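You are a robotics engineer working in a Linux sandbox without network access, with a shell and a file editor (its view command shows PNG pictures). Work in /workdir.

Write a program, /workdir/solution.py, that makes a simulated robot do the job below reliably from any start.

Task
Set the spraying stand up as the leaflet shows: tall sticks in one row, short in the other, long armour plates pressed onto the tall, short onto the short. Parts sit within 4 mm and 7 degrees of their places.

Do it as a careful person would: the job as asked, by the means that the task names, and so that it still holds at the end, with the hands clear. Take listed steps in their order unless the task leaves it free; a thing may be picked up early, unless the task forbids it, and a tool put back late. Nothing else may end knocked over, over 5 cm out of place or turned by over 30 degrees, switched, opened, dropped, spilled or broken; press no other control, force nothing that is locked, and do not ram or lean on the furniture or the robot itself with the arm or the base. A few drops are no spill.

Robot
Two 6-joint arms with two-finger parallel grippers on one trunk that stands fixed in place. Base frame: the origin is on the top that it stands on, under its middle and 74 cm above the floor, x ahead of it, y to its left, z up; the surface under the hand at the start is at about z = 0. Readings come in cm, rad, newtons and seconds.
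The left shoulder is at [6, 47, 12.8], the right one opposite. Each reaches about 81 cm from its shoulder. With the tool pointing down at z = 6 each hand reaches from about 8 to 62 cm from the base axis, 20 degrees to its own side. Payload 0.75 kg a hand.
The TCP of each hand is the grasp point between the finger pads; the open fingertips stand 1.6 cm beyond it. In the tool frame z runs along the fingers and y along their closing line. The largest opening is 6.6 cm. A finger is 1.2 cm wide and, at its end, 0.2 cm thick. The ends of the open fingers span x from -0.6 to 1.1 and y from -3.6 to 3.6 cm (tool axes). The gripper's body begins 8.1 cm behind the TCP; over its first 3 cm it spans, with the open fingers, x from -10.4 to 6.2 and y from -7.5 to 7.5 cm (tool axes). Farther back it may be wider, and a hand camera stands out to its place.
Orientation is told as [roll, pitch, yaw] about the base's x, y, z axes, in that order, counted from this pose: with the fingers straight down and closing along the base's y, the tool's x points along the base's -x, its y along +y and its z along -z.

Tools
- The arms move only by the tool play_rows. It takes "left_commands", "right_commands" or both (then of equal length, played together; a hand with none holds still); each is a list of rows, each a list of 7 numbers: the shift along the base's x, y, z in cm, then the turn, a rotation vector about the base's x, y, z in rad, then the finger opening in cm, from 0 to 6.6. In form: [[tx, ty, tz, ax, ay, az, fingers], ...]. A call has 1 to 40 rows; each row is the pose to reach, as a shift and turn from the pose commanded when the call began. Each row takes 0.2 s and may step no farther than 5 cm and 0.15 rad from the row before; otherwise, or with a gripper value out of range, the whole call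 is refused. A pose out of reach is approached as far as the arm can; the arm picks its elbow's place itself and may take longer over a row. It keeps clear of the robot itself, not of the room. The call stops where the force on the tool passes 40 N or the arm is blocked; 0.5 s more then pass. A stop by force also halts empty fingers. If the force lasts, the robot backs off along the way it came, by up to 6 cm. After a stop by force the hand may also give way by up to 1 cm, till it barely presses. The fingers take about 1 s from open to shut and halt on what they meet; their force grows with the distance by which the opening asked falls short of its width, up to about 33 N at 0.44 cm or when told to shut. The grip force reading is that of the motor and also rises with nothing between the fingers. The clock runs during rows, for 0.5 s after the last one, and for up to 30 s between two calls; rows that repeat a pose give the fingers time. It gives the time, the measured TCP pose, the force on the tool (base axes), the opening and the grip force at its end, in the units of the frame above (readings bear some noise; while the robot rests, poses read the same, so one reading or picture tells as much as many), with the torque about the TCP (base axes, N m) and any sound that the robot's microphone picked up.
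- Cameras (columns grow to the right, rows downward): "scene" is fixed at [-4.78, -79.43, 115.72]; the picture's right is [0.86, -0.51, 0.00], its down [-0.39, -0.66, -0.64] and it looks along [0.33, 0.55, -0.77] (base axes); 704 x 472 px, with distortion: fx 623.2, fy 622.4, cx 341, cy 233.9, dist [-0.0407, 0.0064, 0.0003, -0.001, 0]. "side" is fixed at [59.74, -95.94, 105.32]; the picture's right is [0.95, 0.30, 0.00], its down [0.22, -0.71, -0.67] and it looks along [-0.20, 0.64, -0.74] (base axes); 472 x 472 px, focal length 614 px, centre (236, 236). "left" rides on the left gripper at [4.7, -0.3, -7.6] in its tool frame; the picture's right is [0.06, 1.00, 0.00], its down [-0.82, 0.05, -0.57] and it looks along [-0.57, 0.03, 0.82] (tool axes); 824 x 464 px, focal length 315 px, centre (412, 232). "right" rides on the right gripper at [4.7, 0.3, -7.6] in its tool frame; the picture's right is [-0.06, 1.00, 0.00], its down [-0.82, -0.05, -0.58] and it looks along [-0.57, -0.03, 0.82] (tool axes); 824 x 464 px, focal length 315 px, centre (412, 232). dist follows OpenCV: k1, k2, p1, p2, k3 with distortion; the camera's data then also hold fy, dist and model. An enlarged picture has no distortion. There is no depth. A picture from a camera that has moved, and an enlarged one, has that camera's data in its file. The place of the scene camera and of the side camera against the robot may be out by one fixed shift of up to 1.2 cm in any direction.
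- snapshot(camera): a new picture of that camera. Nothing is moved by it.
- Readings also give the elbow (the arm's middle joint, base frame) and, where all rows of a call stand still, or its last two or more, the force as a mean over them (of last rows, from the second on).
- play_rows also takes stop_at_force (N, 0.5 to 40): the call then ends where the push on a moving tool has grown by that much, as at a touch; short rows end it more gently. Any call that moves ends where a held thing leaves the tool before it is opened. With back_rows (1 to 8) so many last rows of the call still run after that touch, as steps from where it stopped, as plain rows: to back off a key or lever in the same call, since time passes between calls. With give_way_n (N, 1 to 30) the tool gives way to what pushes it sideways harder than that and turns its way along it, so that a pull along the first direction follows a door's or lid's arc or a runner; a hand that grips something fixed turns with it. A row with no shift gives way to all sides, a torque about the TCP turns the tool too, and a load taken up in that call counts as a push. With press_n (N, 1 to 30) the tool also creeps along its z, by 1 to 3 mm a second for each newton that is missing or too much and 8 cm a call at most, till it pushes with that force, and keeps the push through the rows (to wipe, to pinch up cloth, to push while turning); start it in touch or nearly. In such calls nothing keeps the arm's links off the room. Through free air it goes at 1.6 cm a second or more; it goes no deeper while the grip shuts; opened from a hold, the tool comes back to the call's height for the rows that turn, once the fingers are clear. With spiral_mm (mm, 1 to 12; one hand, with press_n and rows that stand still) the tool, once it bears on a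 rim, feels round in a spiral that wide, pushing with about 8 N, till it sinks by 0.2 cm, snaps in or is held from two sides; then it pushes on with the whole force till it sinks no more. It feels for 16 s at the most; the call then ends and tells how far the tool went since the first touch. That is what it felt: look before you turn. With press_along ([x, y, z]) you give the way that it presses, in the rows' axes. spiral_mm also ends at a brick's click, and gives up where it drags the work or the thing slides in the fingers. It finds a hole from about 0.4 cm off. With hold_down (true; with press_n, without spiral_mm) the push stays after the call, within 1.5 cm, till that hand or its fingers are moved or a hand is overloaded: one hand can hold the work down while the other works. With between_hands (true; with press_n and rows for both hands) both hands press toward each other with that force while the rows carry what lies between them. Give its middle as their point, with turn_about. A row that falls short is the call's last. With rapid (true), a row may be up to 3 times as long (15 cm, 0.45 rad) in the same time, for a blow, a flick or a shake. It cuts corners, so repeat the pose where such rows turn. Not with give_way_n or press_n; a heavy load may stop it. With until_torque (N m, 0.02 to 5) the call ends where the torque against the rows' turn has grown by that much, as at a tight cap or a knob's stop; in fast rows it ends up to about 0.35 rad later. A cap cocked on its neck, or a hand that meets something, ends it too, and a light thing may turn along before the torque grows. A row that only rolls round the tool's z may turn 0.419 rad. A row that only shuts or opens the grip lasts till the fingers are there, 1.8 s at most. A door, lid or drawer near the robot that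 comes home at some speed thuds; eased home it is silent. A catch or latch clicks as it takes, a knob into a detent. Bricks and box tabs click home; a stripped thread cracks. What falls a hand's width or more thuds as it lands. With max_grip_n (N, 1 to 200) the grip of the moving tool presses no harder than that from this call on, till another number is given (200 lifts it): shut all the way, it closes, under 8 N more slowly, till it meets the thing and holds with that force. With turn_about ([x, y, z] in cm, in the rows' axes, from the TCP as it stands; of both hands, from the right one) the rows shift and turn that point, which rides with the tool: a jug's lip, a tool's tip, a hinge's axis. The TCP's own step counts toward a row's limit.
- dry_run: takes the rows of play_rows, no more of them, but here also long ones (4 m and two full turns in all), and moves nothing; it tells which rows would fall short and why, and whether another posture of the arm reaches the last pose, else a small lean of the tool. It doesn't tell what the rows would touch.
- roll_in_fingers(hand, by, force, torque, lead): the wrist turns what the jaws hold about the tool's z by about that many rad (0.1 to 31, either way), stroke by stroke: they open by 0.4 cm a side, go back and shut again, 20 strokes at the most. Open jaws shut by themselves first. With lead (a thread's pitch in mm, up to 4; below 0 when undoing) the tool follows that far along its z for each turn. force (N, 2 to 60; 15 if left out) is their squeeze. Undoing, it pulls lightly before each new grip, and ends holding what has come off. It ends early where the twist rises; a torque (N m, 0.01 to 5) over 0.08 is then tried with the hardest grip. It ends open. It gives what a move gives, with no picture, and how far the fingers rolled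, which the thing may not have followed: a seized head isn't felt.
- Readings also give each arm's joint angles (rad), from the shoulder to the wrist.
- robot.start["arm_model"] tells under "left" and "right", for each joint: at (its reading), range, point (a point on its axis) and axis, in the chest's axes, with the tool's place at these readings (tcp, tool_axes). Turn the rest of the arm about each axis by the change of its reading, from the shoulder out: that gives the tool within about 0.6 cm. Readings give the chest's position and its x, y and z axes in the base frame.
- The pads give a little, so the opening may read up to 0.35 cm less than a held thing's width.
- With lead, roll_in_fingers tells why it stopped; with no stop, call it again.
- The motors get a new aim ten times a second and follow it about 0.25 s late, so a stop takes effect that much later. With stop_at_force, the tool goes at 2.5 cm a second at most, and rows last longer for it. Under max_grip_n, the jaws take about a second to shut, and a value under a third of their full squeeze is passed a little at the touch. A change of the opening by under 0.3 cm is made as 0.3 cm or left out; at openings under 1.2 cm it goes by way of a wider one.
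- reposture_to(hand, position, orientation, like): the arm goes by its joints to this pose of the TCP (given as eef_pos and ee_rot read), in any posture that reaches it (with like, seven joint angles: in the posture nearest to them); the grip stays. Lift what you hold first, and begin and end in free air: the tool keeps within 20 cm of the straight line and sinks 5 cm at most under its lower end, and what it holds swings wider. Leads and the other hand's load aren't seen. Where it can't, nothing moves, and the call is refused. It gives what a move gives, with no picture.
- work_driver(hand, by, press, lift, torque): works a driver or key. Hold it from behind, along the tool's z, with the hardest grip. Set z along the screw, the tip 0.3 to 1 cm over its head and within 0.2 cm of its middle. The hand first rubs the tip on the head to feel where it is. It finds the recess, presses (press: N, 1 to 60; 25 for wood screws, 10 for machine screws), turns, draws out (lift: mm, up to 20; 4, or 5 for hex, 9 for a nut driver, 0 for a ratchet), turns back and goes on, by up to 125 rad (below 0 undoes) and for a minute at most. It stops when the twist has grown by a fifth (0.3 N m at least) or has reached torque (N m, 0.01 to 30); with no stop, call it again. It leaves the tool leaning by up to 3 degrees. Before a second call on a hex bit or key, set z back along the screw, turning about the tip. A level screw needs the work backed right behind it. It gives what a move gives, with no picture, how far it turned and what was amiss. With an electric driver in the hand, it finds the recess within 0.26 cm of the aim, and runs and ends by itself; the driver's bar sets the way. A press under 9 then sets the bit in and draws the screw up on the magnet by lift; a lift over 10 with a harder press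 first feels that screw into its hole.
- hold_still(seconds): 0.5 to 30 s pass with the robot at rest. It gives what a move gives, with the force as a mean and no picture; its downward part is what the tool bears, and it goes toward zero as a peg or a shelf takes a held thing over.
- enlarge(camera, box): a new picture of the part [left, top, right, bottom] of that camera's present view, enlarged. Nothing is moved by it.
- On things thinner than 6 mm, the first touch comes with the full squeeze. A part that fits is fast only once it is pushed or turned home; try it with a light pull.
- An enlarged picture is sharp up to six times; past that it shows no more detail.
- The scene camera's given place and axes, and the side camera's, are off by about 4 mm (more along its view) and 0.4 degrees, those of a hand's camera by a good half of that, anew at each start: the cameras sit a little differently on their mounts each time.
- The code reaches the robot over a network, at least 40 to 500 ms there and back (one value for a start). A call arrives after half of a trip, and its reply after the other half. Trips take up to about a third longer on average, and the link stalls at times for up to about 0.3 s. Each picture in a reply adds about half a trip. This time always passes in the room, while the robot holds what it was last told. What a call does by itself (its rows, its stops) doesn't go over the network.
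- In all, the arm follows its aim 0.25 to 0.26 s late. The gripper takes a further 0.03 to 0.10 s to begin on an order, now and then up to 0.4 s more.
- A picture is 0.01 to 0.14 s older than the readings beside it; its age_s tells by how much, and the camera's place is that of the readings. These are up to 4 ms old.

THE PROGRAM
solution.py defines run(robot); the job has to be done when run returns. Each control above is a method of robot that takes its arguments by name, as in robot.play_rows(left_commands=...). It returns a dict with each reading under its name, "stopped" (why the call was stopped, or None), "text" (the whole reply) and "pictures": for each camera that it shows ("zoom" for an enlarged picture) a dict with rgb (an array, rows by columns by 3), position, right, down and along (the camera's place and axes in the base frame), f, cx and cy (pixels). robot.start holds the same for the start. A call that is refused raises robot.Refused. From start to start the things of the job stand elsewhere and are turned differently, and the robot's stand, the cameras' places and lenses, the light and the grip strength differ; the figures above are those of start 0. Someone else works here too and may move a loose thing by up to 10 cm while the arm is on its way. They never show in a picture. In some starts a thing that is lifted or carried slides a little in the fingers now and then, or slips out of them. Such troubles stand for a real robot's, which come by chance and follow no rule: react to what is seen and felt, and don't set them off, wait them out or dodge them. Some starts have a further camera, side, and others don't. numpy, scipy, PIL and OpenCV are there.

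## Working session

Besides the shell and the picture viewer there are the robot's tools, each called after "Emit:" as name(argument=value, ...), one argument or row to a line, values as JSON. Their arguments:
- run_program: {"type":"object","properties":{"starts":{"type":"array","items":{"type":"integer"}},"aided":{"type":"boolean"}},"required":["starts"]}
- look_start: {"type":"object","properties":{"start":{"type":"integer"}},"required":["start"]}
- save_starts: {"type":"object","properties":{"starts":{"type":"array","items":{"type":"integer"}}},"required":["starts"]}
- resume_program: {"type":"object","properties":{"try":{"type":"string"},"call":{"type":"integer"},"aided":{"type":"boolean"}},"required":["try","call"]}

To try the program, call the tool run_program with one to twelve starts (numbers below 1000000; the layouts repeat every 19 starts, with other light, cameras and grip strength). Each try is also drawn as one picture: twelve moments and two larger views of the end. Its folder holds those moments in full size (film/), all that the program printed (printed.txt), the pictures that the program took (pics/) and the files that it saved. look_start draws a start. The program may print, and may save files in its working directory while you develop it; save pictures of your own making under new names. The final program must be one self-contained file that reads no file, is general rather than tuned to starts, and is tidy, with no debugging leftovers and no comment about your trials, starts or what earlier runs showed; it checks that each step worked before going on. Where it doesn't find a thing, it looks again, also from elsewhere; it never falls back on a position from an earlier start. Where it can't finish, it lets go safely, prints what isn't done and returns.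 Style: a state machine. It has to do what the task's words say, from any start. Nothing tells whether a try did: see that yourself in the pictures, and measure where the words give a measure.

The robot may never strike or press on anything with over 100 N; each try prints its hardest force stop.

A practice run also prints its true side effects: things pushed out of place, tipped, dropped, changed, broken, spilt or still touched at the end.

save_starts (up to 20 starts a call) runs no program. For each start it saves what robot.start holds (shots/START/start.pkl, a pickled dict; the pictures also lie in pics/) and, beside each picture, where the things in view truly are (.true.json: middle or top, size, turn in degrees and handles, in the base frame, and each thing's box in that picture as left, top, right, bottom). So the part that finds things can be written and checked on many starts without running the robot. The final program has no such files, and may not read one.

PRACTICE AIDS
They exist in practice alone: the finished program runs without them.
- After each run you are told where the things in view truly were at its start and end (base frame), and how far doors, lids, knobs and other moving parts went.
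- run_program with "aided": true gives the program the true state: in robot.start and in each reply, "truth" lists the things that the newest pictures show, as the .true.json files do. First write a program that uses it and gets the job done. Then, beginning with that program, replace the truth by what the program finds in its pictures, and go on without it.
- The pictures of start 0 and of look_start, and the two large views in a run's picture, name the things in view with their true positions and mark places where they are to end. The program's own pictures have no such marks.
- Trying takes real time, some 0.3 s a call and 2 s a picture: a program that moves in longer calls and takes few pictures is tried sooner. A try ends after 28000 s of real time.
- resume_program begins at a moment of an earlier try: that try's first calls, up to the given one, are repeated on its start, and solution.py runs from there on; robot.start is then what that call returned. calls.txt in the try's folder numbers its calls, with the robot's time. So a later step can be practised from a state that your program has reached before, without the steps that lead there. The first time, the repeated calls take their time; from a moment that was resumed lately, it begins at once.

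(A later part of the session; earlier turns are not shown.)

```bash
cd /workdir; cat src/10_head.py src/20_kin.py src/25_arm.py
```

```text
"""Sets up the spraying stand: tall sticks, long plates, short sticks, short plates.

The arms are calibrated as they work, from what the hand cameras see of the
mat's grid and the stand's rings. Every part is located, picked, measured in
the fingers, put in its place and then checked in a new picture.
Lengths are in cm, angles in rad; poses are 4 x 4 matrices in the base frame.
"""
import collections
import copy
import enum
import itertools
from dataclasses import dataclass, field

import cv2
import numpy as np
from numpy.linalg import inv
from scipy.ndimage import gaussian_filter1d
from scipy.spatial.transform import Rotation

DEG = np.pi / 180
PIXEL_CENTRE = 0.5
EX, EY, EZ = np.eye(3)
CORNERS = np.array(list(itertools.product((-1, 1), repeat=3)))
LATTICE = np.mgrid[-1:1:9j, -1:1:5j, -1:1:9j].reshape(3, -1).T

# Sizes of the things on the table.
MAT_HALF = np.array([15.0, 40.0])
MAT_TOP = 0.8
GRID_STEP = 5.0
GRID_MARGIN = 2.0
LABEL = np.array([[x, y, MAT_TOP] for x in (-15.1, -13.2) for y in (21.5, 37.7)])
STAND_HALF = np.array([5.8, 11.3])
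STAND_TOP = 3.2
HOLE_PITCH = 5.4
RING_RADIUS = 0.78
RACK_HALF = np.array([1.8, 10.0, 0.95])
RACK_TOP = 2.7
RACK_HOLES = np.array([[0, y, RACK_HALF[2]] for y in (-7.5, -2.5, 2.5, 7.5)])
LEAFLET_WIDTH, LEAFLET_LENGTH, LEAFLET_SLOPE = 42.5, 28.0, 56 * DEG
HOLES = np.array([[row * HOLE_PITCH / 2, col * HOLE_PITCH / 2, STAND_TOP]
                  for row in (1, -1) for col in (-3, -1, 1, 3)])


class Trouble(Exception):
    """A step did not work; the state machine decides what to do about it."""


# ---------------------------------------------------------------- geometry

def unit(v):
    v = np.asarray(v, float)
    return v / np.maximum(np.linalg.norm(v, axis=-1, keepdims=True), 1e-12)


def rot(vector):
    return Rotation.from_rotvec(vector).as_matrix()


def rotvec(matrix):
    return Rotation.from_matrix(matrix).as_rotvec()


def pose(position=(0, 0, 0), rotation=None):
    T = np.eye(4)
    T[:3, 3] = position
    if rotation is not None:
        T[:3, :3] = rotation
    return T


def flat_pose(x, y, yaw, z=0.0):
    return pose((x, y, z), rot(EZ * yaw))


def apply(T, points):
    return np.asarray(points, float) @ T[:3, :3].T + T[:3, 3]


def shifted(T, shift):
    T = np.array(T)
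    T[..., :3, 3] += shift
    return T


def backed(T, distance):
    """Tool poses drawn back along their fingers."""
    return shifted(T, -distance * T[..., :3, 2])


def nudged(T, step):
    """T shifted by step[:3] and turned by step[3:], both in its own axes."""
    return T @ pose(step[:3], rot(step[3:]))


def offset(A, B):
    """The step that nudges A onto B."""
    D = inv(A) @ B
    return np.r_[D[:3, 3], rotvec(D[:3, :3])]


def is_near(A, B, distance, angle):
    step = offset(A, B)
    return np.linalg.norm(step[:3]) < distance and np.linalg.norm(step[3:]) < angle


def angle_between(a, b):
    return float(np.arccos(np.clip(unit(a) @ unit(b), -1, 1)))


def angle_about(axis, a, b):
    """Signed angle about axis from a to b; a and b may be stacks of vectors."""
    a = a - (a @ axis)[..., None] * axis
    b = b - (b @ axis)[..., None] * axis
    return np.arctan2(np.cross(a, b) @ axis, np.sum(a * b, -1))


def wrap(angle):
    return (angle + np.pi) % (2 * np.pi) - np.pi


def ramp(value, low, high):
    return np.clip((value - low) / (high - low), 0, 1)


def orthonormal(columns):
    u, _, v = np.linalg.svd(np.array(columns, float).T)
    return u @ v


def camera_pose(picture):
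    return pose(picture["position"], orthonormal([picture[key] for key in ("right", "down", "along")]))


def tool_rotation(yaw, lean=0.0):
    """Fingers down, then leant towards the heading yaw; the camera trails behind."""
    return rot(EZ * yaw) @ rot(-EY * lean) @ np.diag([-1.0, 1.0, -1.0])


# -------------------------------------------------------------- kinematics

class Kinematics:
    """Forward and inverse kinematics of one arm, for stacks of postures."""
    MOVING = [0, 1, 3, 4, 5, 6]

    def __init__(self, model, chest):
        self.q0 = np.array(model["at"])[self.MOVING]
        self.limits = np.array(model["range"])[self.MOVING]
        self.points = np.array(model["point"])[self.MOVING] + chest
        self.axes = unit(np.array(model["axis"])[self.MOVING])
        self.tool = pose(np.array(model["tcp"]) + chest, orthonormal(model["tool_axes"]))
        self.cross = np.array([np.cross(np.eye(3), axis) for axis in self.axes])
        self.shoulder, elbow, wrist = self.points[[1, 2, 4]]
        self.wrist_in_tool = apply(inv(self.tool), wrist)
        outward = unit((wrist - self.shoulder) * [1, 1, 0])
        bones = np.array([elbow - self.shoulder, wrist - elbow])
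        self.lengths = np.linalg.norm(bones, axis=1)
        upper, fore = np.arctan2(bones[:, 2], bones @ outward)
        self.angles0 = np.array([np.arctan2(outward[1], outward[0]), upper, fore - upper])
        self.signs = np.sign([self.axes[0, 2], *(self.axes[1:3] @ np.cross(outward, EZ))])
        self.bend0 = angle_about(self.axes[4], self.axes[3], self.axes[5])

    def _turn(self, joint, angle):
        K, angle = self.cross[joint], np.asarray(angle)[..., None, None]
        return np.eye(3) + np.sin(angle) * K + (1 - np.cos(angle)) * (K @ K)

    def chain(self, q):
        """Tool poses, and a point and the axis of every joint."""
        q = np.asarray(q, float)
        R = np.broadcast_to(np.eye(3), q.shape[:-1] + (3, 3))
        t = np.zeros(q.shape[:-1] + (3,))
        points, axes = [], []
        for j in range(6):
            points.append(R @ self.points[j] + t)
            axes.append(R @ self.axes[j])
            R = R @ self._turn(j, q[..., j] - self.q0[j])
            t = points[-1] - R @ self.points[j]
        T = np.zeros(q.shape[:-1] + (4, 4))
        T[..., :3, :3], T[..., :3, 3], T[..., 3, 3] = R, t, 1
        return T @ self.tool, np.stack(points, -2), np.stack(axes, -2)

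    def forward(self, q):
        return self.chain(q)[0]

    def inverse(self, T):
        """Elbow-up postures for the tool poses T; NaN where out of reach."""
        R = T[..., :3, :3]
        wrist = R @ self.wrist_in_tool + T[..., :3, 3] - self.shoulder
        span = np.linalg.norm(wrist, axis=-1)
        a, b = self.lengths
        with np.errstate(invalid="ignore"):
            upper = np.arcsin(wrist[..., 2] / span) + np.arccos((a * a + span ** 2 - b * b) / (2 * a * span))
            elbow = -np.arccos((span ** 2 - a * a - b * b) / (2 * a * b))
        angles = np.stack([np.arctan2(wrist[..., 1], wrist[..., 0]), upper, elbow], -1)
        turn = np.zeros(span.shape + (6,))
        turn[..., :3] = wrap(angles - self.angles0) * self.signs
        arm = self._turn(0, turn[..., 0]) @ self._turn(1, turn[..., 1]) @ self._turn(2, turn[..., 2])
        rest = np.swapaxes(arm, -1, -2) @ R @ self.tool[:3, :3].T
        roll_axis = rest @ self.axes[5]
        bend = np.arccos(np.clip(roll_axis @ self.axes[3], -1, 1))
        turn[..., 4] = np.sign(self.bend0) * bend - self.bend0
        bent = self._turn(4, turn[..., 4])
        turn[..., 3] = angle_about(self.axes[3], bent @ self.axes[5], roll_axis)
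        rest = np.swapaxes(self._turn(3, turn[..., 3]) @ bent, -1, -2) @ rest
        turn[..., 5] = angle_about(self.axes[5], self.axes[4], rest @ self.axes[4])
        return wrap(self.q0 + turn)

    def comfort(self, q):
        """Least room left (rad) to a joint limit, a stretched elbow or a straight wrist."""
        limits = np.minimum(q - self.limits[:, 0], self.limits[:, 1] - q).min(-1)
        elbow = -(self.angles0[2] + self.signs[2] * (q[..., 2] - self.q0[2])) - 0.35
        wrist = np.abs(self.bend0 + q[..., 4] - self.q0[4]) - 0.25
        return np.nan_to_num(np.minimum(limits, np.minimum(elbow, wrist)), nan=-9.0)

    def gravity_arms(self, q):
        """Lever of the hand's weight about each joint, in units of 30 cm."""
        T, points, axes = self.chain(q)
        centre = T[..., :3, 3] - 12 * T[..., :3, 2] - 2 * T[..., :3, 0]
        return np.sum(axes * np.cross(centre[..., None, :] - points, -EZ), -1) / 30


class Calibration:
    """Kalman filter over both arms' errors and the stand's place on the mat."""
    OFFSET, SAG, PLAY, BASE, EYE = slice(0, 6), slice(6, 12), slice(12, 18), slice(18, 21), slice(21, 27)
    SIZE = 27
    PLAY_SIGMA = np.array([1.5, 1.5, 1.5, 2.5, 2.5, 3.0]) * 1e-3

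    def __init__(self, names, stand):
        per_arm = np.r_[np.array([2, 2, 2, 4, 4, 4]) * DEG, 0, 0.01, 0.01, 0.02, 0.02, 0,
                        self.PLAY_SIGMA, 1.5, 1.5, 0.4, [0.25] * 3, [0.3 * DEG] * 3]
        self.blocks = {name: slice(3 + i * self.SIZE, 3 + (i + 1) * self.SIZE) for i, name in enumerate(names)}
        self.x = np.r_[stand, np.zeros(self.SIZE * len(names))]
        self.P = np.diag(np.r_[0.2, 0.2, 1.0 * DEG, np.tile(per_arm, len(names))] ** 2)

    @property
    def stand(self):
        return flat_pose(*self.x[:3])

    def errors(self, name):
        return self.x[self.blocks[name]]

    def loosen_stand(self):
        """A push may shift the stand within its cleats."""
        self.P[:3, :3] += np.diag([0.06, 0.06, 0.25 * DEG]) ** 2

    def forget_play(self, name, travel):
        """The play in a joint changes as the arm moves on."""
        keep = np.exp(-(np.abs(travel) + 0.3 * np.abs(travel).max()) / 0.15)
        index = np.arange(len(self.x))[self.blocks[name]][self.PLAY]
        self.x[index] *= keep
        self.P[index] *= keep[:, None]
        self.P[:, index] *= keep
        self.P[index, index] += (1 - keep ** 2) * self.PLAY_SIGMA ** 2


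# -------------------------------------------------------------------- arms

WIDE_OPEN = 6.6
FINGER_TIP = 1.65
TIPS = np.array([0.15, 0, FINGER_TIP])
# Cross-sections of a finger in tool axes: z, x from, x to, gap behind the pad, thickness.
FINGER = np.array([[FINGER_TIP, -0.35, 0.7, 0.0, 0.2], [0.0, -1.0, 0.95, 0.05, 0.9], [-2.0, -2.0, 1.45, 0.2, 1.8],
                   [-4.6, -3.2, 2.5, 0.4, 2.7], [-5.6, -3.0, 2.4, 0.4, 2.7]])
# Balls that cover the rest of the hand, in tool axes: x, y, z, radius.
HAND_BODY = np.array([[x, y, -8.6, 1.7] for x in (-1.4, 1.4) for y in np.linspace(-6.3, 6.3, 8)]
                     + [[4.8, y, -8.7, 1.9] for y in (-0.7, 0.7)] + [[3.2, 0, -11.0, 2.2]]
                     + [[x, 0, -11.7, 3.0] for x in (-4.5, -7.3, -10.0)]
                     + [[0, y, -12.0, 3.3] for y in (-2, 2)] + [[0, 0, -16.0, 3.5], [0, 0, -20.0, 4.0]])


def finger_corners(opening, side, sections=FINGER):
    return np.array([[x, side * (opening / 2 + y), z]
                     for z, x0, x1, y0, y1 in sections for x in (x0, x1) for y in (y0, y1)])


def finger_skin():
    """Small balls spread over the surface of the shut finger on the +y side."""
    balls = []
    for z in (FINGER_TIP, 1.0, 0.3, -0.5, -1.3, -2.2, -3.3, -4.6, -6.2):
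        x0, x1, y0, y1 = (np.interp(-z, -FINGER[:, 0], FINGER[:, k]) for k in range(1, 5))
        balls += [[x, y, z, 0.2 * ramp(-z, 0, 4)]
                  for x in np.linspace(x0, x1, int((x1 - x0) / 1.3) + 2) for y in (y0, y1)]
    return np.array(balls)


FINGER_SKIN = finger_skin()


def hand_balls(opening):
    finger = FINGER_SKIN + [0, opening / 2, 0, 0]
    return np.vstack([finger, finger * [1, -1, 1, 1], HAND_BODY])


class Arm:
    """One arm: where its hand truly is, and moves that allow for the joints' friction and give."""
    FRICTION = np.array([2.5, 10.5, 7.5, 3.0, 3.0, 2.5]) * 1e-3
    STICKING = np.array([0, 1, 1, 0, 0, 0])
    STIFFNESS = np.array([90, 280, 340, 60, 220, 50]) * 100.0

    def __init__(self, robot, name, calibration):
        self.robot, self.name, self.calibration = robot, name, calibration
        start = robot.start
        self.kin = Kinematics(start["arm_model"][name], np.array(start["chest position"]))
        self.side = np.sign(self.kin.shoulder[1])
        self.grip = WIDE_OPEN
        self.snaps = self.looks = 0
        self.drift = 0.1
        self.read(start)
        self.eye = inv(self.kin.forward(self.q)) @ camera_pose(start["pictures"][name])
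        self.command = self.q_seen = self.q

    def read(self, reply):
        angles = Rotation.from_euler("xyz", reply[self.name + "_ee_rot"]).as_matrix()
        q = self.kin.inverse(pose(reply[self.name + "_eef_pos"], angles @ tool_rotation(0)))
        joints = np.array(reply[self.name + "_joint angles"])[Kinematics.MOVING]
        self.q = (q + joints) / 2 if np.all(np.abs(q - joints) < 0.02) else joints
        self.opening = reply[self.name + "_opening"]
        self.snaps += "snap" in str(reply.get("heard", ""))

    def read_camera(self, camera):
        """Takes the joints' state from a picture's camera pose, and averages the camera's place on the hand."""
        self.looks += 1
        if self.looks < 6:
            self.eye = nudged(self.eye, offset(self.eye, inv(self.kin.forward(self.q)) @ camera) / (self.looks + 1))
        q = self.kin.inverse(camera @ inv(self.eye))
        self.q = q if np.all(np.abs(q - self.q) < 0.02) else self.q
        self.calibration.forget_play(self.name, self.q - self.q_seen)
        self.q_seen = self.q

    def _bias(self, q, errors):
        C = Calibration
        return errors[..., C.OFFSET] + errors[..., C.PLAY] + errors[..., C.SAG] * self.kin.gravity_arms(q)

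    def tool_at(self, q, errors=None):
        """The true tool pose at these joint readings."""
        errors = self.calibration.errors(self.name) if errors is None else errors
        T = self.kin.forward(q + self._bias(q, errors))
        T[..., :3, 3] += errors[..., Calibration.BASE]
        return T

    def camera_in_tool(self, errors=None):
        errors = self.calibration.errors(self.name) if errors is None else errors
        return nudged(self.eye, errors[Calibration.EYE])

    @property
    def tool(self):
        return self.tool_at(self.q)

    def joints_for(self, T):
        """The joint readings at which the tool truly has the poses T."""
        errors = self.calibration.errors(self.name)
        q = self.kin.inverse(shifted(np.asarray(T), -errors[Calibration.BASE]))
        return q - self._bias(q - errors[Calibration.OFFSET], errors)

    def bones(self, q):
        """The true tool poses, and the places of shoulder, elbow and wrist."""
        errors = self.calibration.errors(self.name)
        tools, points, _ = self.kin.chain(q + self._bias(q, errors))
        return shifted(tools, errors[Calibration.BASE]), points[..., [1, 2, 4], :] + errors[Calibration.BASE]

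    def play(self, commands):
        """Sends joint commands as rows; returns why the call stopped, or None."""
        origin, poses = self.kin.forward(self.command), self.kin.forward(commands)
        rows = np.c_[poses[:, :3, 3] - origin[:3, 3], rotvec(poses[:, :3, :3] @ origin[:3, :3].T),
                     np.full(len(poses), self.grip)]
        reply = self.robot.play_rows(**{self.name + "_commands": rows.tolist()})
        self.read(reply)
        stopped = reply["stopped"] or next((reply[key] for key in reply if "out of reach" in key), None)
        self.command = self.q if stopped else commands[-1]
        return stopped

    def run(self, commands):
        for part in np.array_split(np.array(commands), -(-len(commands) // 22)):
            stopped = self.play(part)
            if stopped:
                raise Trouble(f"the {self.name} arm was stopped: {stopped}")

    def _eased(self, a, b, speed):
        """Joint commands from a to b, gentle at both ends and within the limits of a row."""
        poses = self.kin.forward(np.linspace(a, b, 21))
        shift = np.linalg.norm(np.diff(poses[:, :3, 3], axis=0), axis=1).max() * 20
        turn = np.linalg.norm(rotvec(poses[1:, :3, :3] @ poses[:-1, :3, :3].swapaxes(1, 2)), axis=1).max() * 20
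        count = max(1, int(np.ceil(max(shift / speed, turn / 0.135))))
        pace = np.ones(1) if count == 1 else np.r_[0.5, np.ones(count - 1), 0.5]
        return list(a + (np.cumsum(pace) / pace.sum())[:, None] * (b - a))

    def move(self, waypoints, speed=4.0):
        """Moves through joint waypoints, each command leading its goal by the joint's friction."""
        if not np.all(np.isfinite(waypoints)):
            raise Trouble(f"a pose is out of the {self.name} arm's reach")
        start = q = self.q
        lead, commands = self.command - q, []
        for goal in waypoints:
            command = q + lead
            lead = lead + (np.sign(goal - q) * self.FRICTION - lead) * ramp(np.abs(goal - q), 0.0008, 0.003)
            commands += self._eased(command, goal + lead, speed)
            q = goal
        lead = lead * self.STICKING
        self.run(commands + commands[-1:] + [q + lead])
        lag = np.clip(self.command - self.q, -self.FRICTION, self.FRICTION)
        self.command = self.q + np.where(np.abs(q - start) > 0.015, lead, lag)

    def glide(self, T, speed=1.5):
        """Moves the tool straight to the pose T."""
        start, way = self.tool, offset(self.tool, T)
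        count = int(np.ceil(max(np.linalg.norm(way[:3]) / 1.5, np.linalg.norm(way[3:]) / 0.1, 1)))
        self.move(self.joints_for([nudged(start, way * k / count) for k in range(1, count + 1)]), speed)

    def _levers(self, point):
        """How a point of the tool moves with each joint."""
        tool, pivots, axes = self.kin.chain(self.q)
        return np.cross(axes, apply(tool, point) - pivots).T

    def _sidestep(self, point, target):
        """The change, in the joints that stick least, that brings a point of the tool plumb over target."""
        ease = np.array([1.0, 0.0, 0.0, 1.5, 2.0, 0.0])
        J = self._levers(point)[:2] * ease
        return ease * (J.T @ np.linalg.solve(J @ J.T + 9 * np.eye(2), (target - apply(self.tool, point))[:2]))

    def trim(self, point, target, tolerance=0.1):
        for _ in range(3):
            if np.linalg.norm((target - apply(self.tool, point))[:2]) > tolerance:
                self.move([self.q + self._sidestep(point, target)], speed=1.0)

    def creep(self, point, target, stride=0.5):
        """Takes a point of the tool up or down to target in short steps that keep it plumb; stops if held up.

        On its way down the arm drifts towards its shoulder, so each step aims farther out by what the last ones missed.
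        """
        way, stalls = np.sign(target[2] - apply(self.tool, point)[2]), 0
        outward = (way < 0) * unit((target - self.kin.shoulder) * [1, 1, 0])
        while stalls < 2:
            height = apply(self.tool, point)[2]
            left = way * (target[2] - height)
            if left < 0.12:
                break
            step = left / np.ceil(left / stride) + 0.2 * (stalls > 0 and left > 0.45)
            here, there = self.joints_for([self.tool, shifted(self.tool, way * step * EZ)])
            self.move([self.q + there - here + 0.8 * self._sidestep(point, target + self.drift * outward)], speed=0.6)
            self.drift = np.clip(self.drift + 0.5 * (target - apply(self.tool, point)) @ outward, -0.1, 0.4)
            stalls = 0 if way * (apply(self.tool, point)[2] - height) > 0.3 * step else stalls + 1

    def settle(self, T, point, speed=1.0):
        """Glides to the pose T and brings a point of the tool to its place there; returns the miss."""
        target = apply(T, point)
        for _ in range(2):
            self.glide(T, speed)
            if abs(apply(self.tool, point)[2] - target[2]) < 0.12:
                break
        self.trim(point, target)
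        if abs(apply(self.tool, point)[2] - target[2]) > 0.22:
            self.creep(point, target)
        if apply(self.tool, point)[2] - target[2] > 0.12:
            self.relax()
        return np.linalg.norm(apply(self.tool, point) - target)

    def push(self, point, height, forces):
        """Presses a point of the tool down on something about so high, by each force in turn, and keeps it plumb."""
        tool, start, levers = self.kin.forward(self.q), apply(self.tool, point), self._levers(point)
        aside, drop = np.zeros(2), min(height - start[2], 0)
        for force in forces:
            give = -levers[2] * force / self.STIFFNESS
            command = (self.kin.inverse(shifted(tool, np.r_[aside, drop]))
                       + give + np.tanh(give / self.FRICTION) * self.FRICTION)
            self.run([(command + self.command) / 2, command, command])
            yield force
            gone = apply(self.tool, point) - start
            aside, drop = aside - 0.5 * gone[:2], gone[2]

    def relax(self):
        self.run(self._eased(self.command, self.q, 1.5))

        self.grip = float(min(opening, WIDE_OPEN))
        self.run([self.command] * 3)
```

```bash
cd /workdir; cat src/30_view.py src/40_locate.py
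```

```text
# ---------------------------------------------------------------- pictures

# Log colour ratios (red / green, blue / green), counted from the plates' grey.
CHROMA = {"mat": (-0.375, 0.40), "wood": (0.195, -0.28), "grey": (0.0, 0.0),
          "red": (0.96, -0.19), "yellow": (0.33, -1.10)}


def log_colours(rgb):
    logs = np.log(cv2.GaussianBlur(rgb.astype(np.float32), (0, 0), 0.8) + 4)
    return np.dstack([logs[..., 0] - logs[..., 1], logs[..., 2] - logs[..., 1], logs[..., 1]])


def white_balance(rgb):
    """A camera's colour cast and exposure, from the blue of the mat."""
    logs = log_colours(rgb)
    blue = (logs[..., 1] - logs[..., 0] > 0.35) & (logs[..., 2] > np.log(45))
    if blue.mean() < 0.01:
        return None
    return (np.median(logs[blue], 0) - [*CHROMA["mat"], 0]).astype(np.float32)


def sample(image, pixels):
    """Bilinear values of an image at an array of pixel positions; bytes count from 0 to 1."""
    flat = np.nan_to_num(pixels.reshape(-1, 2), nan=-9.0).clip(-9, 9999).astype(np.float32)
    padded = np.pad(flat, ((0, -len(flat) % 512 + 512), (0, 0))).reshape(-1, 512, 2)
    values = cv2.remap(image, padded, None, cv2.INTER_LINEAR) / np.float32(255 if image.dtype == np.uint8 else 1)
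    return values.reshape((-1,) + image.shape[2:])[:len(flat)].reshape(pixels.shape[:-1] + image.shape[2:])


def grown(mask, pixels):
    kernel = np.ones((2 * abs(pixels) + 1,) * 2, np.uint8)
    return cv2.dilate(mask, kernel) if pixels > 0 else cv2.erode(mask, kernel)


class View:
    """One picture, with its camera's pose T and its pixels sorted by colour."""

    def __init__(self, picture, balance):
        self.T = camera_pose(picture)
        self.f, self.centre = picture["f"], np.array([picture["cx"], picture["cy"]]) - PIXEL_CENTRE
        rgb = np.ascontiguousarray(picture["rgb"])
        if "dist" in picture:
            given = np.array([[self.f, 0, self.centre[0]], [0, picture["fy"], self.centre[1]], [0, 0, 1]])
            plain = np.array([[self.f, 0, self.centre[0]], [0, self.f, self.centre[1]], [0, 0, 1]])
            rgb = cv2.undistort(rgb, given, np.array(picture["dist"], float), None, plain)
        self.rgb = (cv2.GaussianBlur(rgb.astype(np.float32), (0, 0), 0.6) * 256).astype(np.uint16)
        logs = log_colours(rgb) - balance
        a, b, light = cv2.split(logs)
        lit, shade, red = ramp(light, -1.5, -1.1), ramp(light, -0.8, -1.3), self.rgb[..., 0] / np.float32(256)
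        unclipped = a + ramp(red, 225, 245) * np.maximum(-0.8 * b - a, 0)
        grey = (ramp(b - unclipped, -0.33, -0.21) * ramp(b - a, 0.42, 0.26) * ramp(np.abs(unclipped + b), 0.3, 0.2)
                * ramp(light, -0.75, -0.45))
        masks = {
            "mat": ramp(b - a, 0.38, 0.55) * lit,
            "wood": ramp(np.hypot(unclipped - 0.22, b + 0.32), 0.24, 0.16) * lit,
            "grey": grey,
            "white": grey * ramp(light, -0.1, 0.2),
            "cream": np.max([ramp(a - b, 0.04, 0.09), ramp(red, 249, 254), ramp(light, 0.82, 0.88)], 0),
            "dark": ramp(light, -0.6, -0.8),
            "red": ramp(a + 0.1 * shade, 0.45, 0.65) * ramp(a + b, 0.15, 0.35),
            "yellow": ramp(-b, 0.52, 0.66) * ramp(-b - a, 0.2, 0.34),
            "free": np.pad(np.ones(np.array(a.shape) - 4), 2),
        }
        self.masks = {name: (mask * 255).astype(np.uint8) for name, mask in masks.items()}
        self.tool, self.marks = None, 0

    @property
    def eye(self):
        return self.T[:3, 3]

    def blank(self):
        return np.zeros_like(self.masks["free"])

    def silhouette(self, points, image=None):
        """Paints the convex hull of these points, as far as they lie before the camera."""
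        image = self.blank() if image is None else image
        pixels = self.project(points)
        pixels = pixels[np.isfinite(pixels).all(1)]
        if len(pixels) > 2:
            cv2.fillConvexPoly(image, cv2.convexHull(pixels.round().astype(np.int32)), 255)
        return image

    def hide_fingers(self, opening):
        """Masks out the fingers and, in the lower corners, their carriage."""
        cover = self.blank()
        for side in (-1, 1):
            self.silhouette(apply(self.tool, finger_corners(opening, side)), cover)
        near = grown(cover, 10) * (self.masks["dark"] > 127)
        height, width = cover.shape
        near[int(0.65 * height):, :width // 5] = near[int(0.65 * height):, -width // 5:] = 255
        self.masks["free"] = np.pad(~grown(grown(cover, -5) | near, 1)[2:-2, 2:-2], 2)

    def blend_label(self, mat):
        """Counts the mat's cream label, with its letters, as mat; a plate that lies on it stays grey."""
        corners = apply(mat, LABEL)
        paper = grown(self.silhouette(corners), 1) & self.masks["free"] & self.masks["cream"] > 127
        size = int(min(0.22 * self.scale_at(corners.mean(0)), 8)) + 1
        paper = grown(grown(paper.astype(np.uint8), size + 1), -size) > 0
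        self.masks["grey"][paper], self.masks["mat"][paper] = 0, 255

    def cropped(self, centre, radius):
        """The part of the view that shows this ball, or None."""
        depth = (centre - self.eye) @ self.T[:3, 2]
        if depth < 2:
            return None
        pixel, size = self.project(centre), np.array(self.rgb.shape[1::-1])
        reach = radius * self.f * np.linalg.norm(centre - self.eye) / depth ** 2 + 12
        low, high = (np.clip(pixel + sign * reach, 0, size).astype(int) for sign in (-1, 1))
        if np.any(high - low < 12):
            return None
        crop, window = copy.copy(self), np.s_[low[1]:high[1], low[0]:high[0]]
        crop.centre, crop.rgb = self.centre - low, self.rgb[window].copy()
        crop.masks = {name: mask[window].copy() for name, mask in self.masks.items()}
        return crop

    def pixel_grid(self, step):
        height, width = self.rgb.shape[:2]
        return np.stack(np.meshgrid(np.arange(0, width, step), np.arange(0, height, step)), -1)

    def scale_at(self, point):
        """Pixels for each cm."""
        return self.f / max((point - self.eye) @ self.T[:3, 2], 1.0)

    def project(self, points):
        local = (np.asarray(points, float) - self.eye) @ self.T[:3, :3]
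        depth = np.where(local[..., 2:] > 0.5, local[..., 2:], np.nan)
        return local[..., :2] / depth * self.f + self.centre

    def rays(self, pixels):
        xy = (np.asarray(pixels, float) - self.centre) / self.f
        return np.concatenate([xy, np.ones(xy.shape[:-1] + (1,))], -1) @ self.T[:3, :3].T

    def on_level(self, pixels, z):
        rays = self.rays(pixels)
        return self.eye + rays * (z - self.eye[2]) / np.minimum(rays[..., 2:], -1e-3)

    def colour_at(self, name, points):
        return sample(self.masks[name], self.project(points))

    def shows(self, points):
        return self.colour_at("free", points) > 0.99

    def _normals(self, points, outward, tangents):
        """Pixels of edge points, and the edges' directions and normals there."""
        pixels = self.project(points)
        along = unit(self.project(points + 0.01 * tangents) - pixels)
        normals = along[:, ::-1] * [1, -1]
        if outward is not None:
            normals *= np.sign(np.sum((self.project(points + 0.01 * outward) - pixels) * normals, 1))[:, None]
        return pixels, along, normals

    def gradient(self, points, normals):
        """Pixels moved along the normals for each cm that the points are shifted."""
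        local = (points - self.eye) @ self.T[:3, :3]
        rows = np.c_[normals, -np.sum(normals * local[:, :2], 1) / local[:, 2]]
        return (rows * self.f / local[:, 2:]) @ self.T[:3, :3].T

    def contrast(self, points, tangents, reach):
        """How plainly, from 0 to 1, the picture has an edge within reach of each point."""
        pixels, _, normals = self._normals(points, None, tangents)
        line = pixels[:, None] + np.arange(-reach - 1.5, reach + 1.6, 0.5)[:, None] * normals[:, None]
        logs = np.log(sample(self.rgb, line) / 256 + 12)
        return ramp(np.linalg.norm(logs[:, 6:] - logs[:, :-6], axis=2).max(1), 0.1, 0.35)

    def trace(self, points, tangents, outward, colour, reach, stray=0.0):
        """Seeks near each point an edge of this colour or, with outward None, a bright line on it.

        An edge of any other colour counts by the share stray.
        Returns which points found one, their normals and the pixels where they found it.
        """
        pixels, along, normals = self._normals(points, outward, tangents)
        steps = np.arange(-reach - 3, reach + 3.01, 0.5)
        line = pixels[:, None] + steps[:, None] * normals[:, None]
        free = sample(self.masks["free"], line)
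        mask = sample(self.masks[colour], line)
        profile = sum(sample(self.rgb, line + s * along[:, None]) for s in (-1.5, 0, 1.5)) / (3 * 256)
        inner, outer = np.roll(mask, 5, 1), np.roll(mask, -5, 1)
        if outward is None:
            logs = np.log(profile[..., 0] + profile[..., 1] + 10)
            strength = (gaussian_filter1d(logs, 1.5, 1) - gaussian_filter1d(logs, 5.0, 1)) / 0.012
            gate = inner * outer
        else:
            strength = np.linalg.norm(gaussian_filter1d(profile, 1.5, 1, order=1), axis=2) / 2.0
            gate = np.maximum(np.maximum(inner, np.roll(mask, 3, 1)) * (1 - 0.7 * outer), stray)
            strength = strength ** 0.5
        peaks = (strength >= np.roll(strength, 1, 1)) & (strength > np.roll(strength, -1, 1))
        score = strength * gate * peaks * np.roll(free, 4, 1) * np.roll(free, -4, 1)
        score = np.nan_to_num(score * (np.abs(steps) <= reach) * (1 - 0.35 * (steps / reach) ** 2))
        best = np.clip(score.argmax(1), 1, len(steps) - 2)
        index = np.arange(len(points))
        before, top, after = (strength[index, best + k] for k in (-1, 0, 1))
        fine = np.clip((after - before) / np.maximum(2 * (2 * top - before - after), 1e-6), -0.5, 0.5)
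        found = score[index, best] > 0.8
        return found, normals[found], (pixels + (steps[best] + 0.5 * fine)[:, None] * normals)[found]


def steepness(eye, points):
    """From 0 to 1, how well these points are seen from above."""
    return ramp(unit(eye - points)[..., 2], 0.25, 0.75)


def robust_weights(residuals, scale):
    return 1 / (1 + (residuals / scale) ** 2) ** 2


def segment(a, b, step):
    """Evenly spread points on a line, and its direction at each."""
    a, b = np.asarray(a, float), np.asarray(b, float)
    count = max(1, round(np.linalg.norm(b - a) / step))
    points = a + ((np.arange(count) + 0.5) / count)[:, None] * (b - a)
    return points, np.tile(unit(b - a), (count, 1))


def circle(centre, radius, count):
    """Points on a level circle, with its tangents and outward directions."""
    angles = np.arange(count) * 2 * np.pi / count
    outward = np.c_[np.cos(angles), np.sin(angles), np.zeros(count)]
    return centre + radius * outward, np.cross(EZ, outward), outward


def compass(count):
    """Evenly spread directions in a plane."""
    return circle(np.zeros(3), 1, count)[0][:, :2]


def stacked(pieces):
    return [np.concatenate(column) for column in zip(*pieces)]


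# ------------------------------------------------- the mat, the stand, the hand

def top_view(view, colour, z, low, high, scale):
    """A colour mask laid flat at height z: rows along x, columns along y."""
    xs, ys = (np.arange(low[k], high[k], 1 / scale) for k in (0, 1))
    points = np.stack([*np.meshgrid(xs, ys, indexing="ij"), np.full((len(xs), len(ys)), z)], -1)
    return view.colour_at(colour, points) * view.shows(points)


def mat_border(step):
    corners = np.c_[np.array([[1, 1], [-1, 1], [-1, -1], [1, -1]]) * MAT_HALF, np.full(4, MAT_TOP)]
    points, tangents = stacked(segment(corners[k - 1], corners[k], step) for k in range(4))
    return points, tangents, np.cross(tangents, EZ)


def mat_grid():
    x1, y1 = MAT_HALF - GRID_MARGIN
    xs, ys = (np.arange(-half + GRID_STEP, half - 1, GRID_STEP) for half in MAT_HALF)
    return stacked([segment((x, -y1, MAT_TOP), (x, y1, MAT_TOP), 0.7) for x in xs]
                   + [segment((-x1, y, MAT_TOP), (x1, y, MAT_TOP), 0.7) for y in ys])


def border_match(view, cameras, mats):
    """How well the mat's outline fits the picture, for each pair of camera and mat poses."""
    points, _, outward = mat_border(2.5)
    frames = np.linalg.inv(cameras) @ mats
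    contrast = (view.masks["mat"] / np.float32(255) - view.masks["wood"] / np.float32(255)) * (view.masks["free"] > 0)
    total = 0
    for depth in (-2.5, -1.2, -0.4, 0.4, 1.2, 2.5):
        local = (points + depth * outward) @ np.swapaxes(frames[:, :3, :3], 1, 2) + frames[:, None, :3, 3]
        pixels = local[..., :2] / np.maximum(local[..., 2:], 0.5) * view.f + view.centre
        total = total - np.sign(depth) * sample(contrast, pixels).sum(1)
    return total / (6 * len(points))


def match_shape(contrast, low, scale, reach, yaws, shape):
    """The flat pose at which a shape, given as weights by x and y, best matches a top view; None if it is poor."""
    cells = np.moveaxis(np.mgrid[-reach[0] * scale:reach[0] * scale + 1, -reach[1] * scale:reach[1] * scale + 1], 0, -1)
    best = (0.3, None)
    for yaw in yaws:
        kernel = shape(*np.moveaxis(cells / scale @ rot(EZ * yaw)[:2, :2], -1, 0))
        scores = cv2.filter2D(contrast, -1, kernel / np.abs(kernel).sum(), borderType=cv2.BORDER_CONSTANT)
        if scores.max() > best[0]:
            cell = np.array(np.unravel_index(scores.argmax(), scores.shape))
            best = scores.max(), flat_pose(*low + cell / scale, yaw)
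    return best[1]


def find_mat(views):
    """The mat's pose, or None."""
    scale, low, high = 2, np.array([-15.0, -90.0]), np.array([90.0, 90.0])
    blue, wood, free = (sum(top_view(view, name, MAT_TOP, low, high, scale) for view in views)
                        for name in ("mat", "wood", "free"))

    def shape(x, y):
        beyond = np.maximum(np.abs(x) - MAT_HALF[0], np.abs(y) - MAT_HALF[1])
        return np.clip(-beyond * scale, -1, 1) * (beyond < 4)

    contrast = (blue - wood) / np.maximum(free, 1)
    return match_shape(contrast, low, scale, (50, 50), np.arange(-45, 45.1, 0.5) * DEG, shape)


def find_stand(views, mat):
    """x, y and yaw of the stand from its white rings, or None."""
    scale = 6
    low, high = mat[:2, 3] - MAT_HALF, mat[:2, 3] + MAT_HALF
    radii = np.hypot(*np.mgrid[-10:11, -10:11]) / scale
    ring, surround = (radii > 0.45) & (radii < RING_RADIUS), (radii > 1.1) & (radii < 1.65)
    votes = []
    for view in views:
        white = top_view(view, "white", STAND_TOP, low, high, scale)
        other = sum(top_view(view, name, STAND_TOP, low, high, scale) for name in ("white", "mat", "wood"))
        votes.append(np.maximum(0, cv2.filter2D(white, -1, ring / ring.sum())
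                                - 2 * cv2.filter2D(other, -1, surround / surround.sum())))
    votes = cv2.GaussianBlur(np.max(votes, 0), (0, 0), 1.5)
    peaks = np.argwhere((votes > 0.15) & (votes == cv2.dilate(votes, np.ones((15, 15))))) / scale + low
    best = None
    for a, b in itertools.permutations(peaks, 2):
        if abs(np.linalg.norm(b - a) - 3 * HOLE_PITCH) < 0.7 and b[1] > a[1]:
            yaw = np.arctan2(a[0] - b[0], b[1] - a[1])
            for first in (0, 4):
                place = np.r_[a - apply(flat_pose(0, 0, yaw), HOLES[first])[:2], yaw]
                misses = np.linalg.norm(apply(flat_pose(*place), HOLES)[:, None, :2] - peaks, axis=2).min(1)
                if np.sum(misses < 0.6) >= 7 and (best is None or np.median(misses) < best[0]):
                    best = np.median(misses), place
    return None if best is None else best[1]


class Locator:
    """Finds a hand camera's true pose from the mat and the stand, and learns the arm's errors from it."""
    FLOOR = np.diag(np.r_[[0.015] * 3, [0.04 * DEG] * 3, 0.01, 0.01, 0.03 * DEG] ** 2)

    def __init__(self, calibration, mat, arms):
        self.calibration, self.mat = calibration, mat
        self.stand_known = False
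        self.slide = self._slide_covariance(arms)
        self.grid, self.border = mat_grid(), mat_border(0.7)
        self.rings = stacked(circle(hole, RING_RADIUS, 20) for hole in HOLES)

    def _slide_covariance(self, arms):
        """If the mat is pushed along the table, both arms seem to shift and turn against it."""
        effects = np.zeros((len(self.calibration.x), 3))
        for arm in arms:
            x, y, _ = arm.kin.points[0] - self.mat[:3, 3]
            errors = effects[self.calibration.blocks[arm.name]]
            errors[Calibration.BASE][:2] = (1, 0, -y), (0, 1, x)
            errors[Calibration.OFFSET][0, 2] = arm.kin.signs[0]
        return effects @ np.diag([0.4, 0.4, 0.8 * DEG]) ** 2 @ effects.T

    def _place(self, arm, view, q, x):
        """Sets the view's poses by the state x; returns how camera and stand follow that state."""
        block = self.calibration.blocks[arm.name]
        errors = x[block] + np.vstack([np.zeros(Calibration.SIZE), 1e-5 * np.eye(Calibration.SIZE)])
        tools = arm.tool_at(q, errors)
        cameras = tools @ np.array([arm.camera_in_tool(e) for e in errors])
        view.tool, view.T = tools[0], cameras[0]
        H = np.zeros((9, len(x)))
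        H[:3, block] = (cameras[1:, :3, 3] - view.eye).T / 1e-5
        H[3:6, block] = rotvec(cameras[1:, :3, :3] @ view.T[:3, :3].T).T / 1e-5
        H[6:, :3] = np.eye(3)
        return H

    def _marks(self, view, x, reach):
        """Found marks: their points in their own frame, whether on the stand, normals and pixels."""
        kinds = [(self.mat, *self.grid, None, "mat"), (self.mat, *self.border, "mat")]
        if self.stand_known:
            kinds.append((flat_pose(*x[:3]), *self.rings, "white"))
        marks = []
        for frame, local, tangents, outward, colour in kinds:
            points, R = apply(frame, local), frame[:3, :3]
            use = view.shows(points) & (np.linalg.norm(points - view.eye, axis=1) < 55)
            limit = min(reach, 5) if colour == "white" else reach
            found, normals, pixels = view.trace(points[use], tangents[use] @ R.T,
                                                None if outward is None else outward[use] @ R.T, colour, limit)
            weight = 0.3 if outward is not None and colour == "mat" else 1.0
            marks.append((local[use][found], np.full(found.sum(), colour == "white"), normals, pixels,
                          np.full(found.sum(), weight)))
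        return stacked(marks)

    def _fit(self, arm, view, q, x, P, reaches):
        """Iterated Kalman update from the state x; returns the state, its covariance and the marks that fit."""
        x0 = self.calibration.x
        H = self._place(arm, view, q, x)
        for reach in reaches:
            local, on_stand, normals, pixels, trust = self._marks(view, x, reach)
            for scale in (max(0.7 * reach, 2.0), max(0.35 * reach, 1.2)):
                points = np.where(on_stand[:, None], apply(flat_pose(*x[:3]), local), apply(self.mat, local))
                misses = np.nan_to_num(np.sum((pixels - view.project(points)) * normals, 1), nan=99)
                G = view.gradient(points, normals)
                swing = np.cross(points - [*x[:2], 0], G)[:, 2]
                A = np.c_[-G, -np.cross(points - view.eye, G), np.c_[G[:, :2], swing] * on_stand[:, None]]
                weighted = A.T * trust * robust_weights(misses, scale) / 1.5 ** 2
                blur = np.linalg.inv(np.eye(9) + weighted @ A @ self.FLOOR)
                information, pull = blur @ weighted @ A, blur @ weighted @ misses
                gain = P @ H.T @ np.linalg.inv(np.eye(9) + information @ H @ P @ H.T)
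                x = x0 + gain @ (pull + information @ H @ (x - x0))
                H = self._place(arm, view, q, x)
        P = P - gain @ information @ H @ P
        return x, (P + P.T) / 2, int(np.sum(np.abs(misses) < 1.2)), len(misses)

    def _guesses(self, arm, view, q):
        """Likely states of an arm that is not calibrated yet, by the mat's outline."""
        calibration, random = self.calibration, np.random.default_rng(0)
        block = calibration.blocks[arm.name]
        states = random.multivariate_normal(calibration.x, calibration.P, 2500, method="eigh")
        for spread in (0.4, 0.2, 0.1, None):
            cameras = arm.tool_at(q, states[:, block]) @ arm.camera_in_tool()
            best = states[np.argsort(border_match(view, cameras, self.mat))[::-1][:20]]
            if spread is None:
                best[:, :3] = calibration.x[:3]
                best[:, block][:, Calibration.EYE] = calibration.x[block][Calibration.EYE]
                return [calibration.x, *best[:5]]
            noise = random.multivariate_normal(0 * calibration.x, calibration.P, 1000, method="eigh")
            states = np.repeat(best, 50, 0) + spread * noise

    def locate(self, arm, view):
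        """Sets the view's true pose; returns how many marks bear it out."""
        calibration = self.calibration
        arm.read_camera(view.T)
        q = arm.q
        H = self._place(arm, view, q, calibration.x)
        view.hide_fingers(arm.opening)
        variances = np.diag(H @ calibration.P @ H.T)
        doubt = view.f * np.sqrt(variances[:3].max() / 20 ** 2 + variances[3:6].max())
        starts = self._guesses(arm, view, q) if doubt > 8 else [calibration.x]
        reaches = (12, 8, 4, 3) if doubt > 2.5 else (6, 3)
        fit = max((self._fit(arm, view, q, x, calibration.P, reaches) for x in starts), key=lambda fit: fit[2])
        slid = self._fit(arm, view, q, calibration.x, calibration.P + self.slide, (24, 12, 6, 3))
        x, P, fitting, total = slid if slid[2] > 1.25 * fit[2] + 15 else fit
        good = fitting >= max(0.6 * total, 120 if doubt > 8 else 25)
        if good:
            calibration.x, calibration.P = x, P
        self._place(arm, view, q, calibration.x)
        view.hide_fingers(arm.opening)
        view.blend_label(self.mat)
        return fitting if good else 0
```

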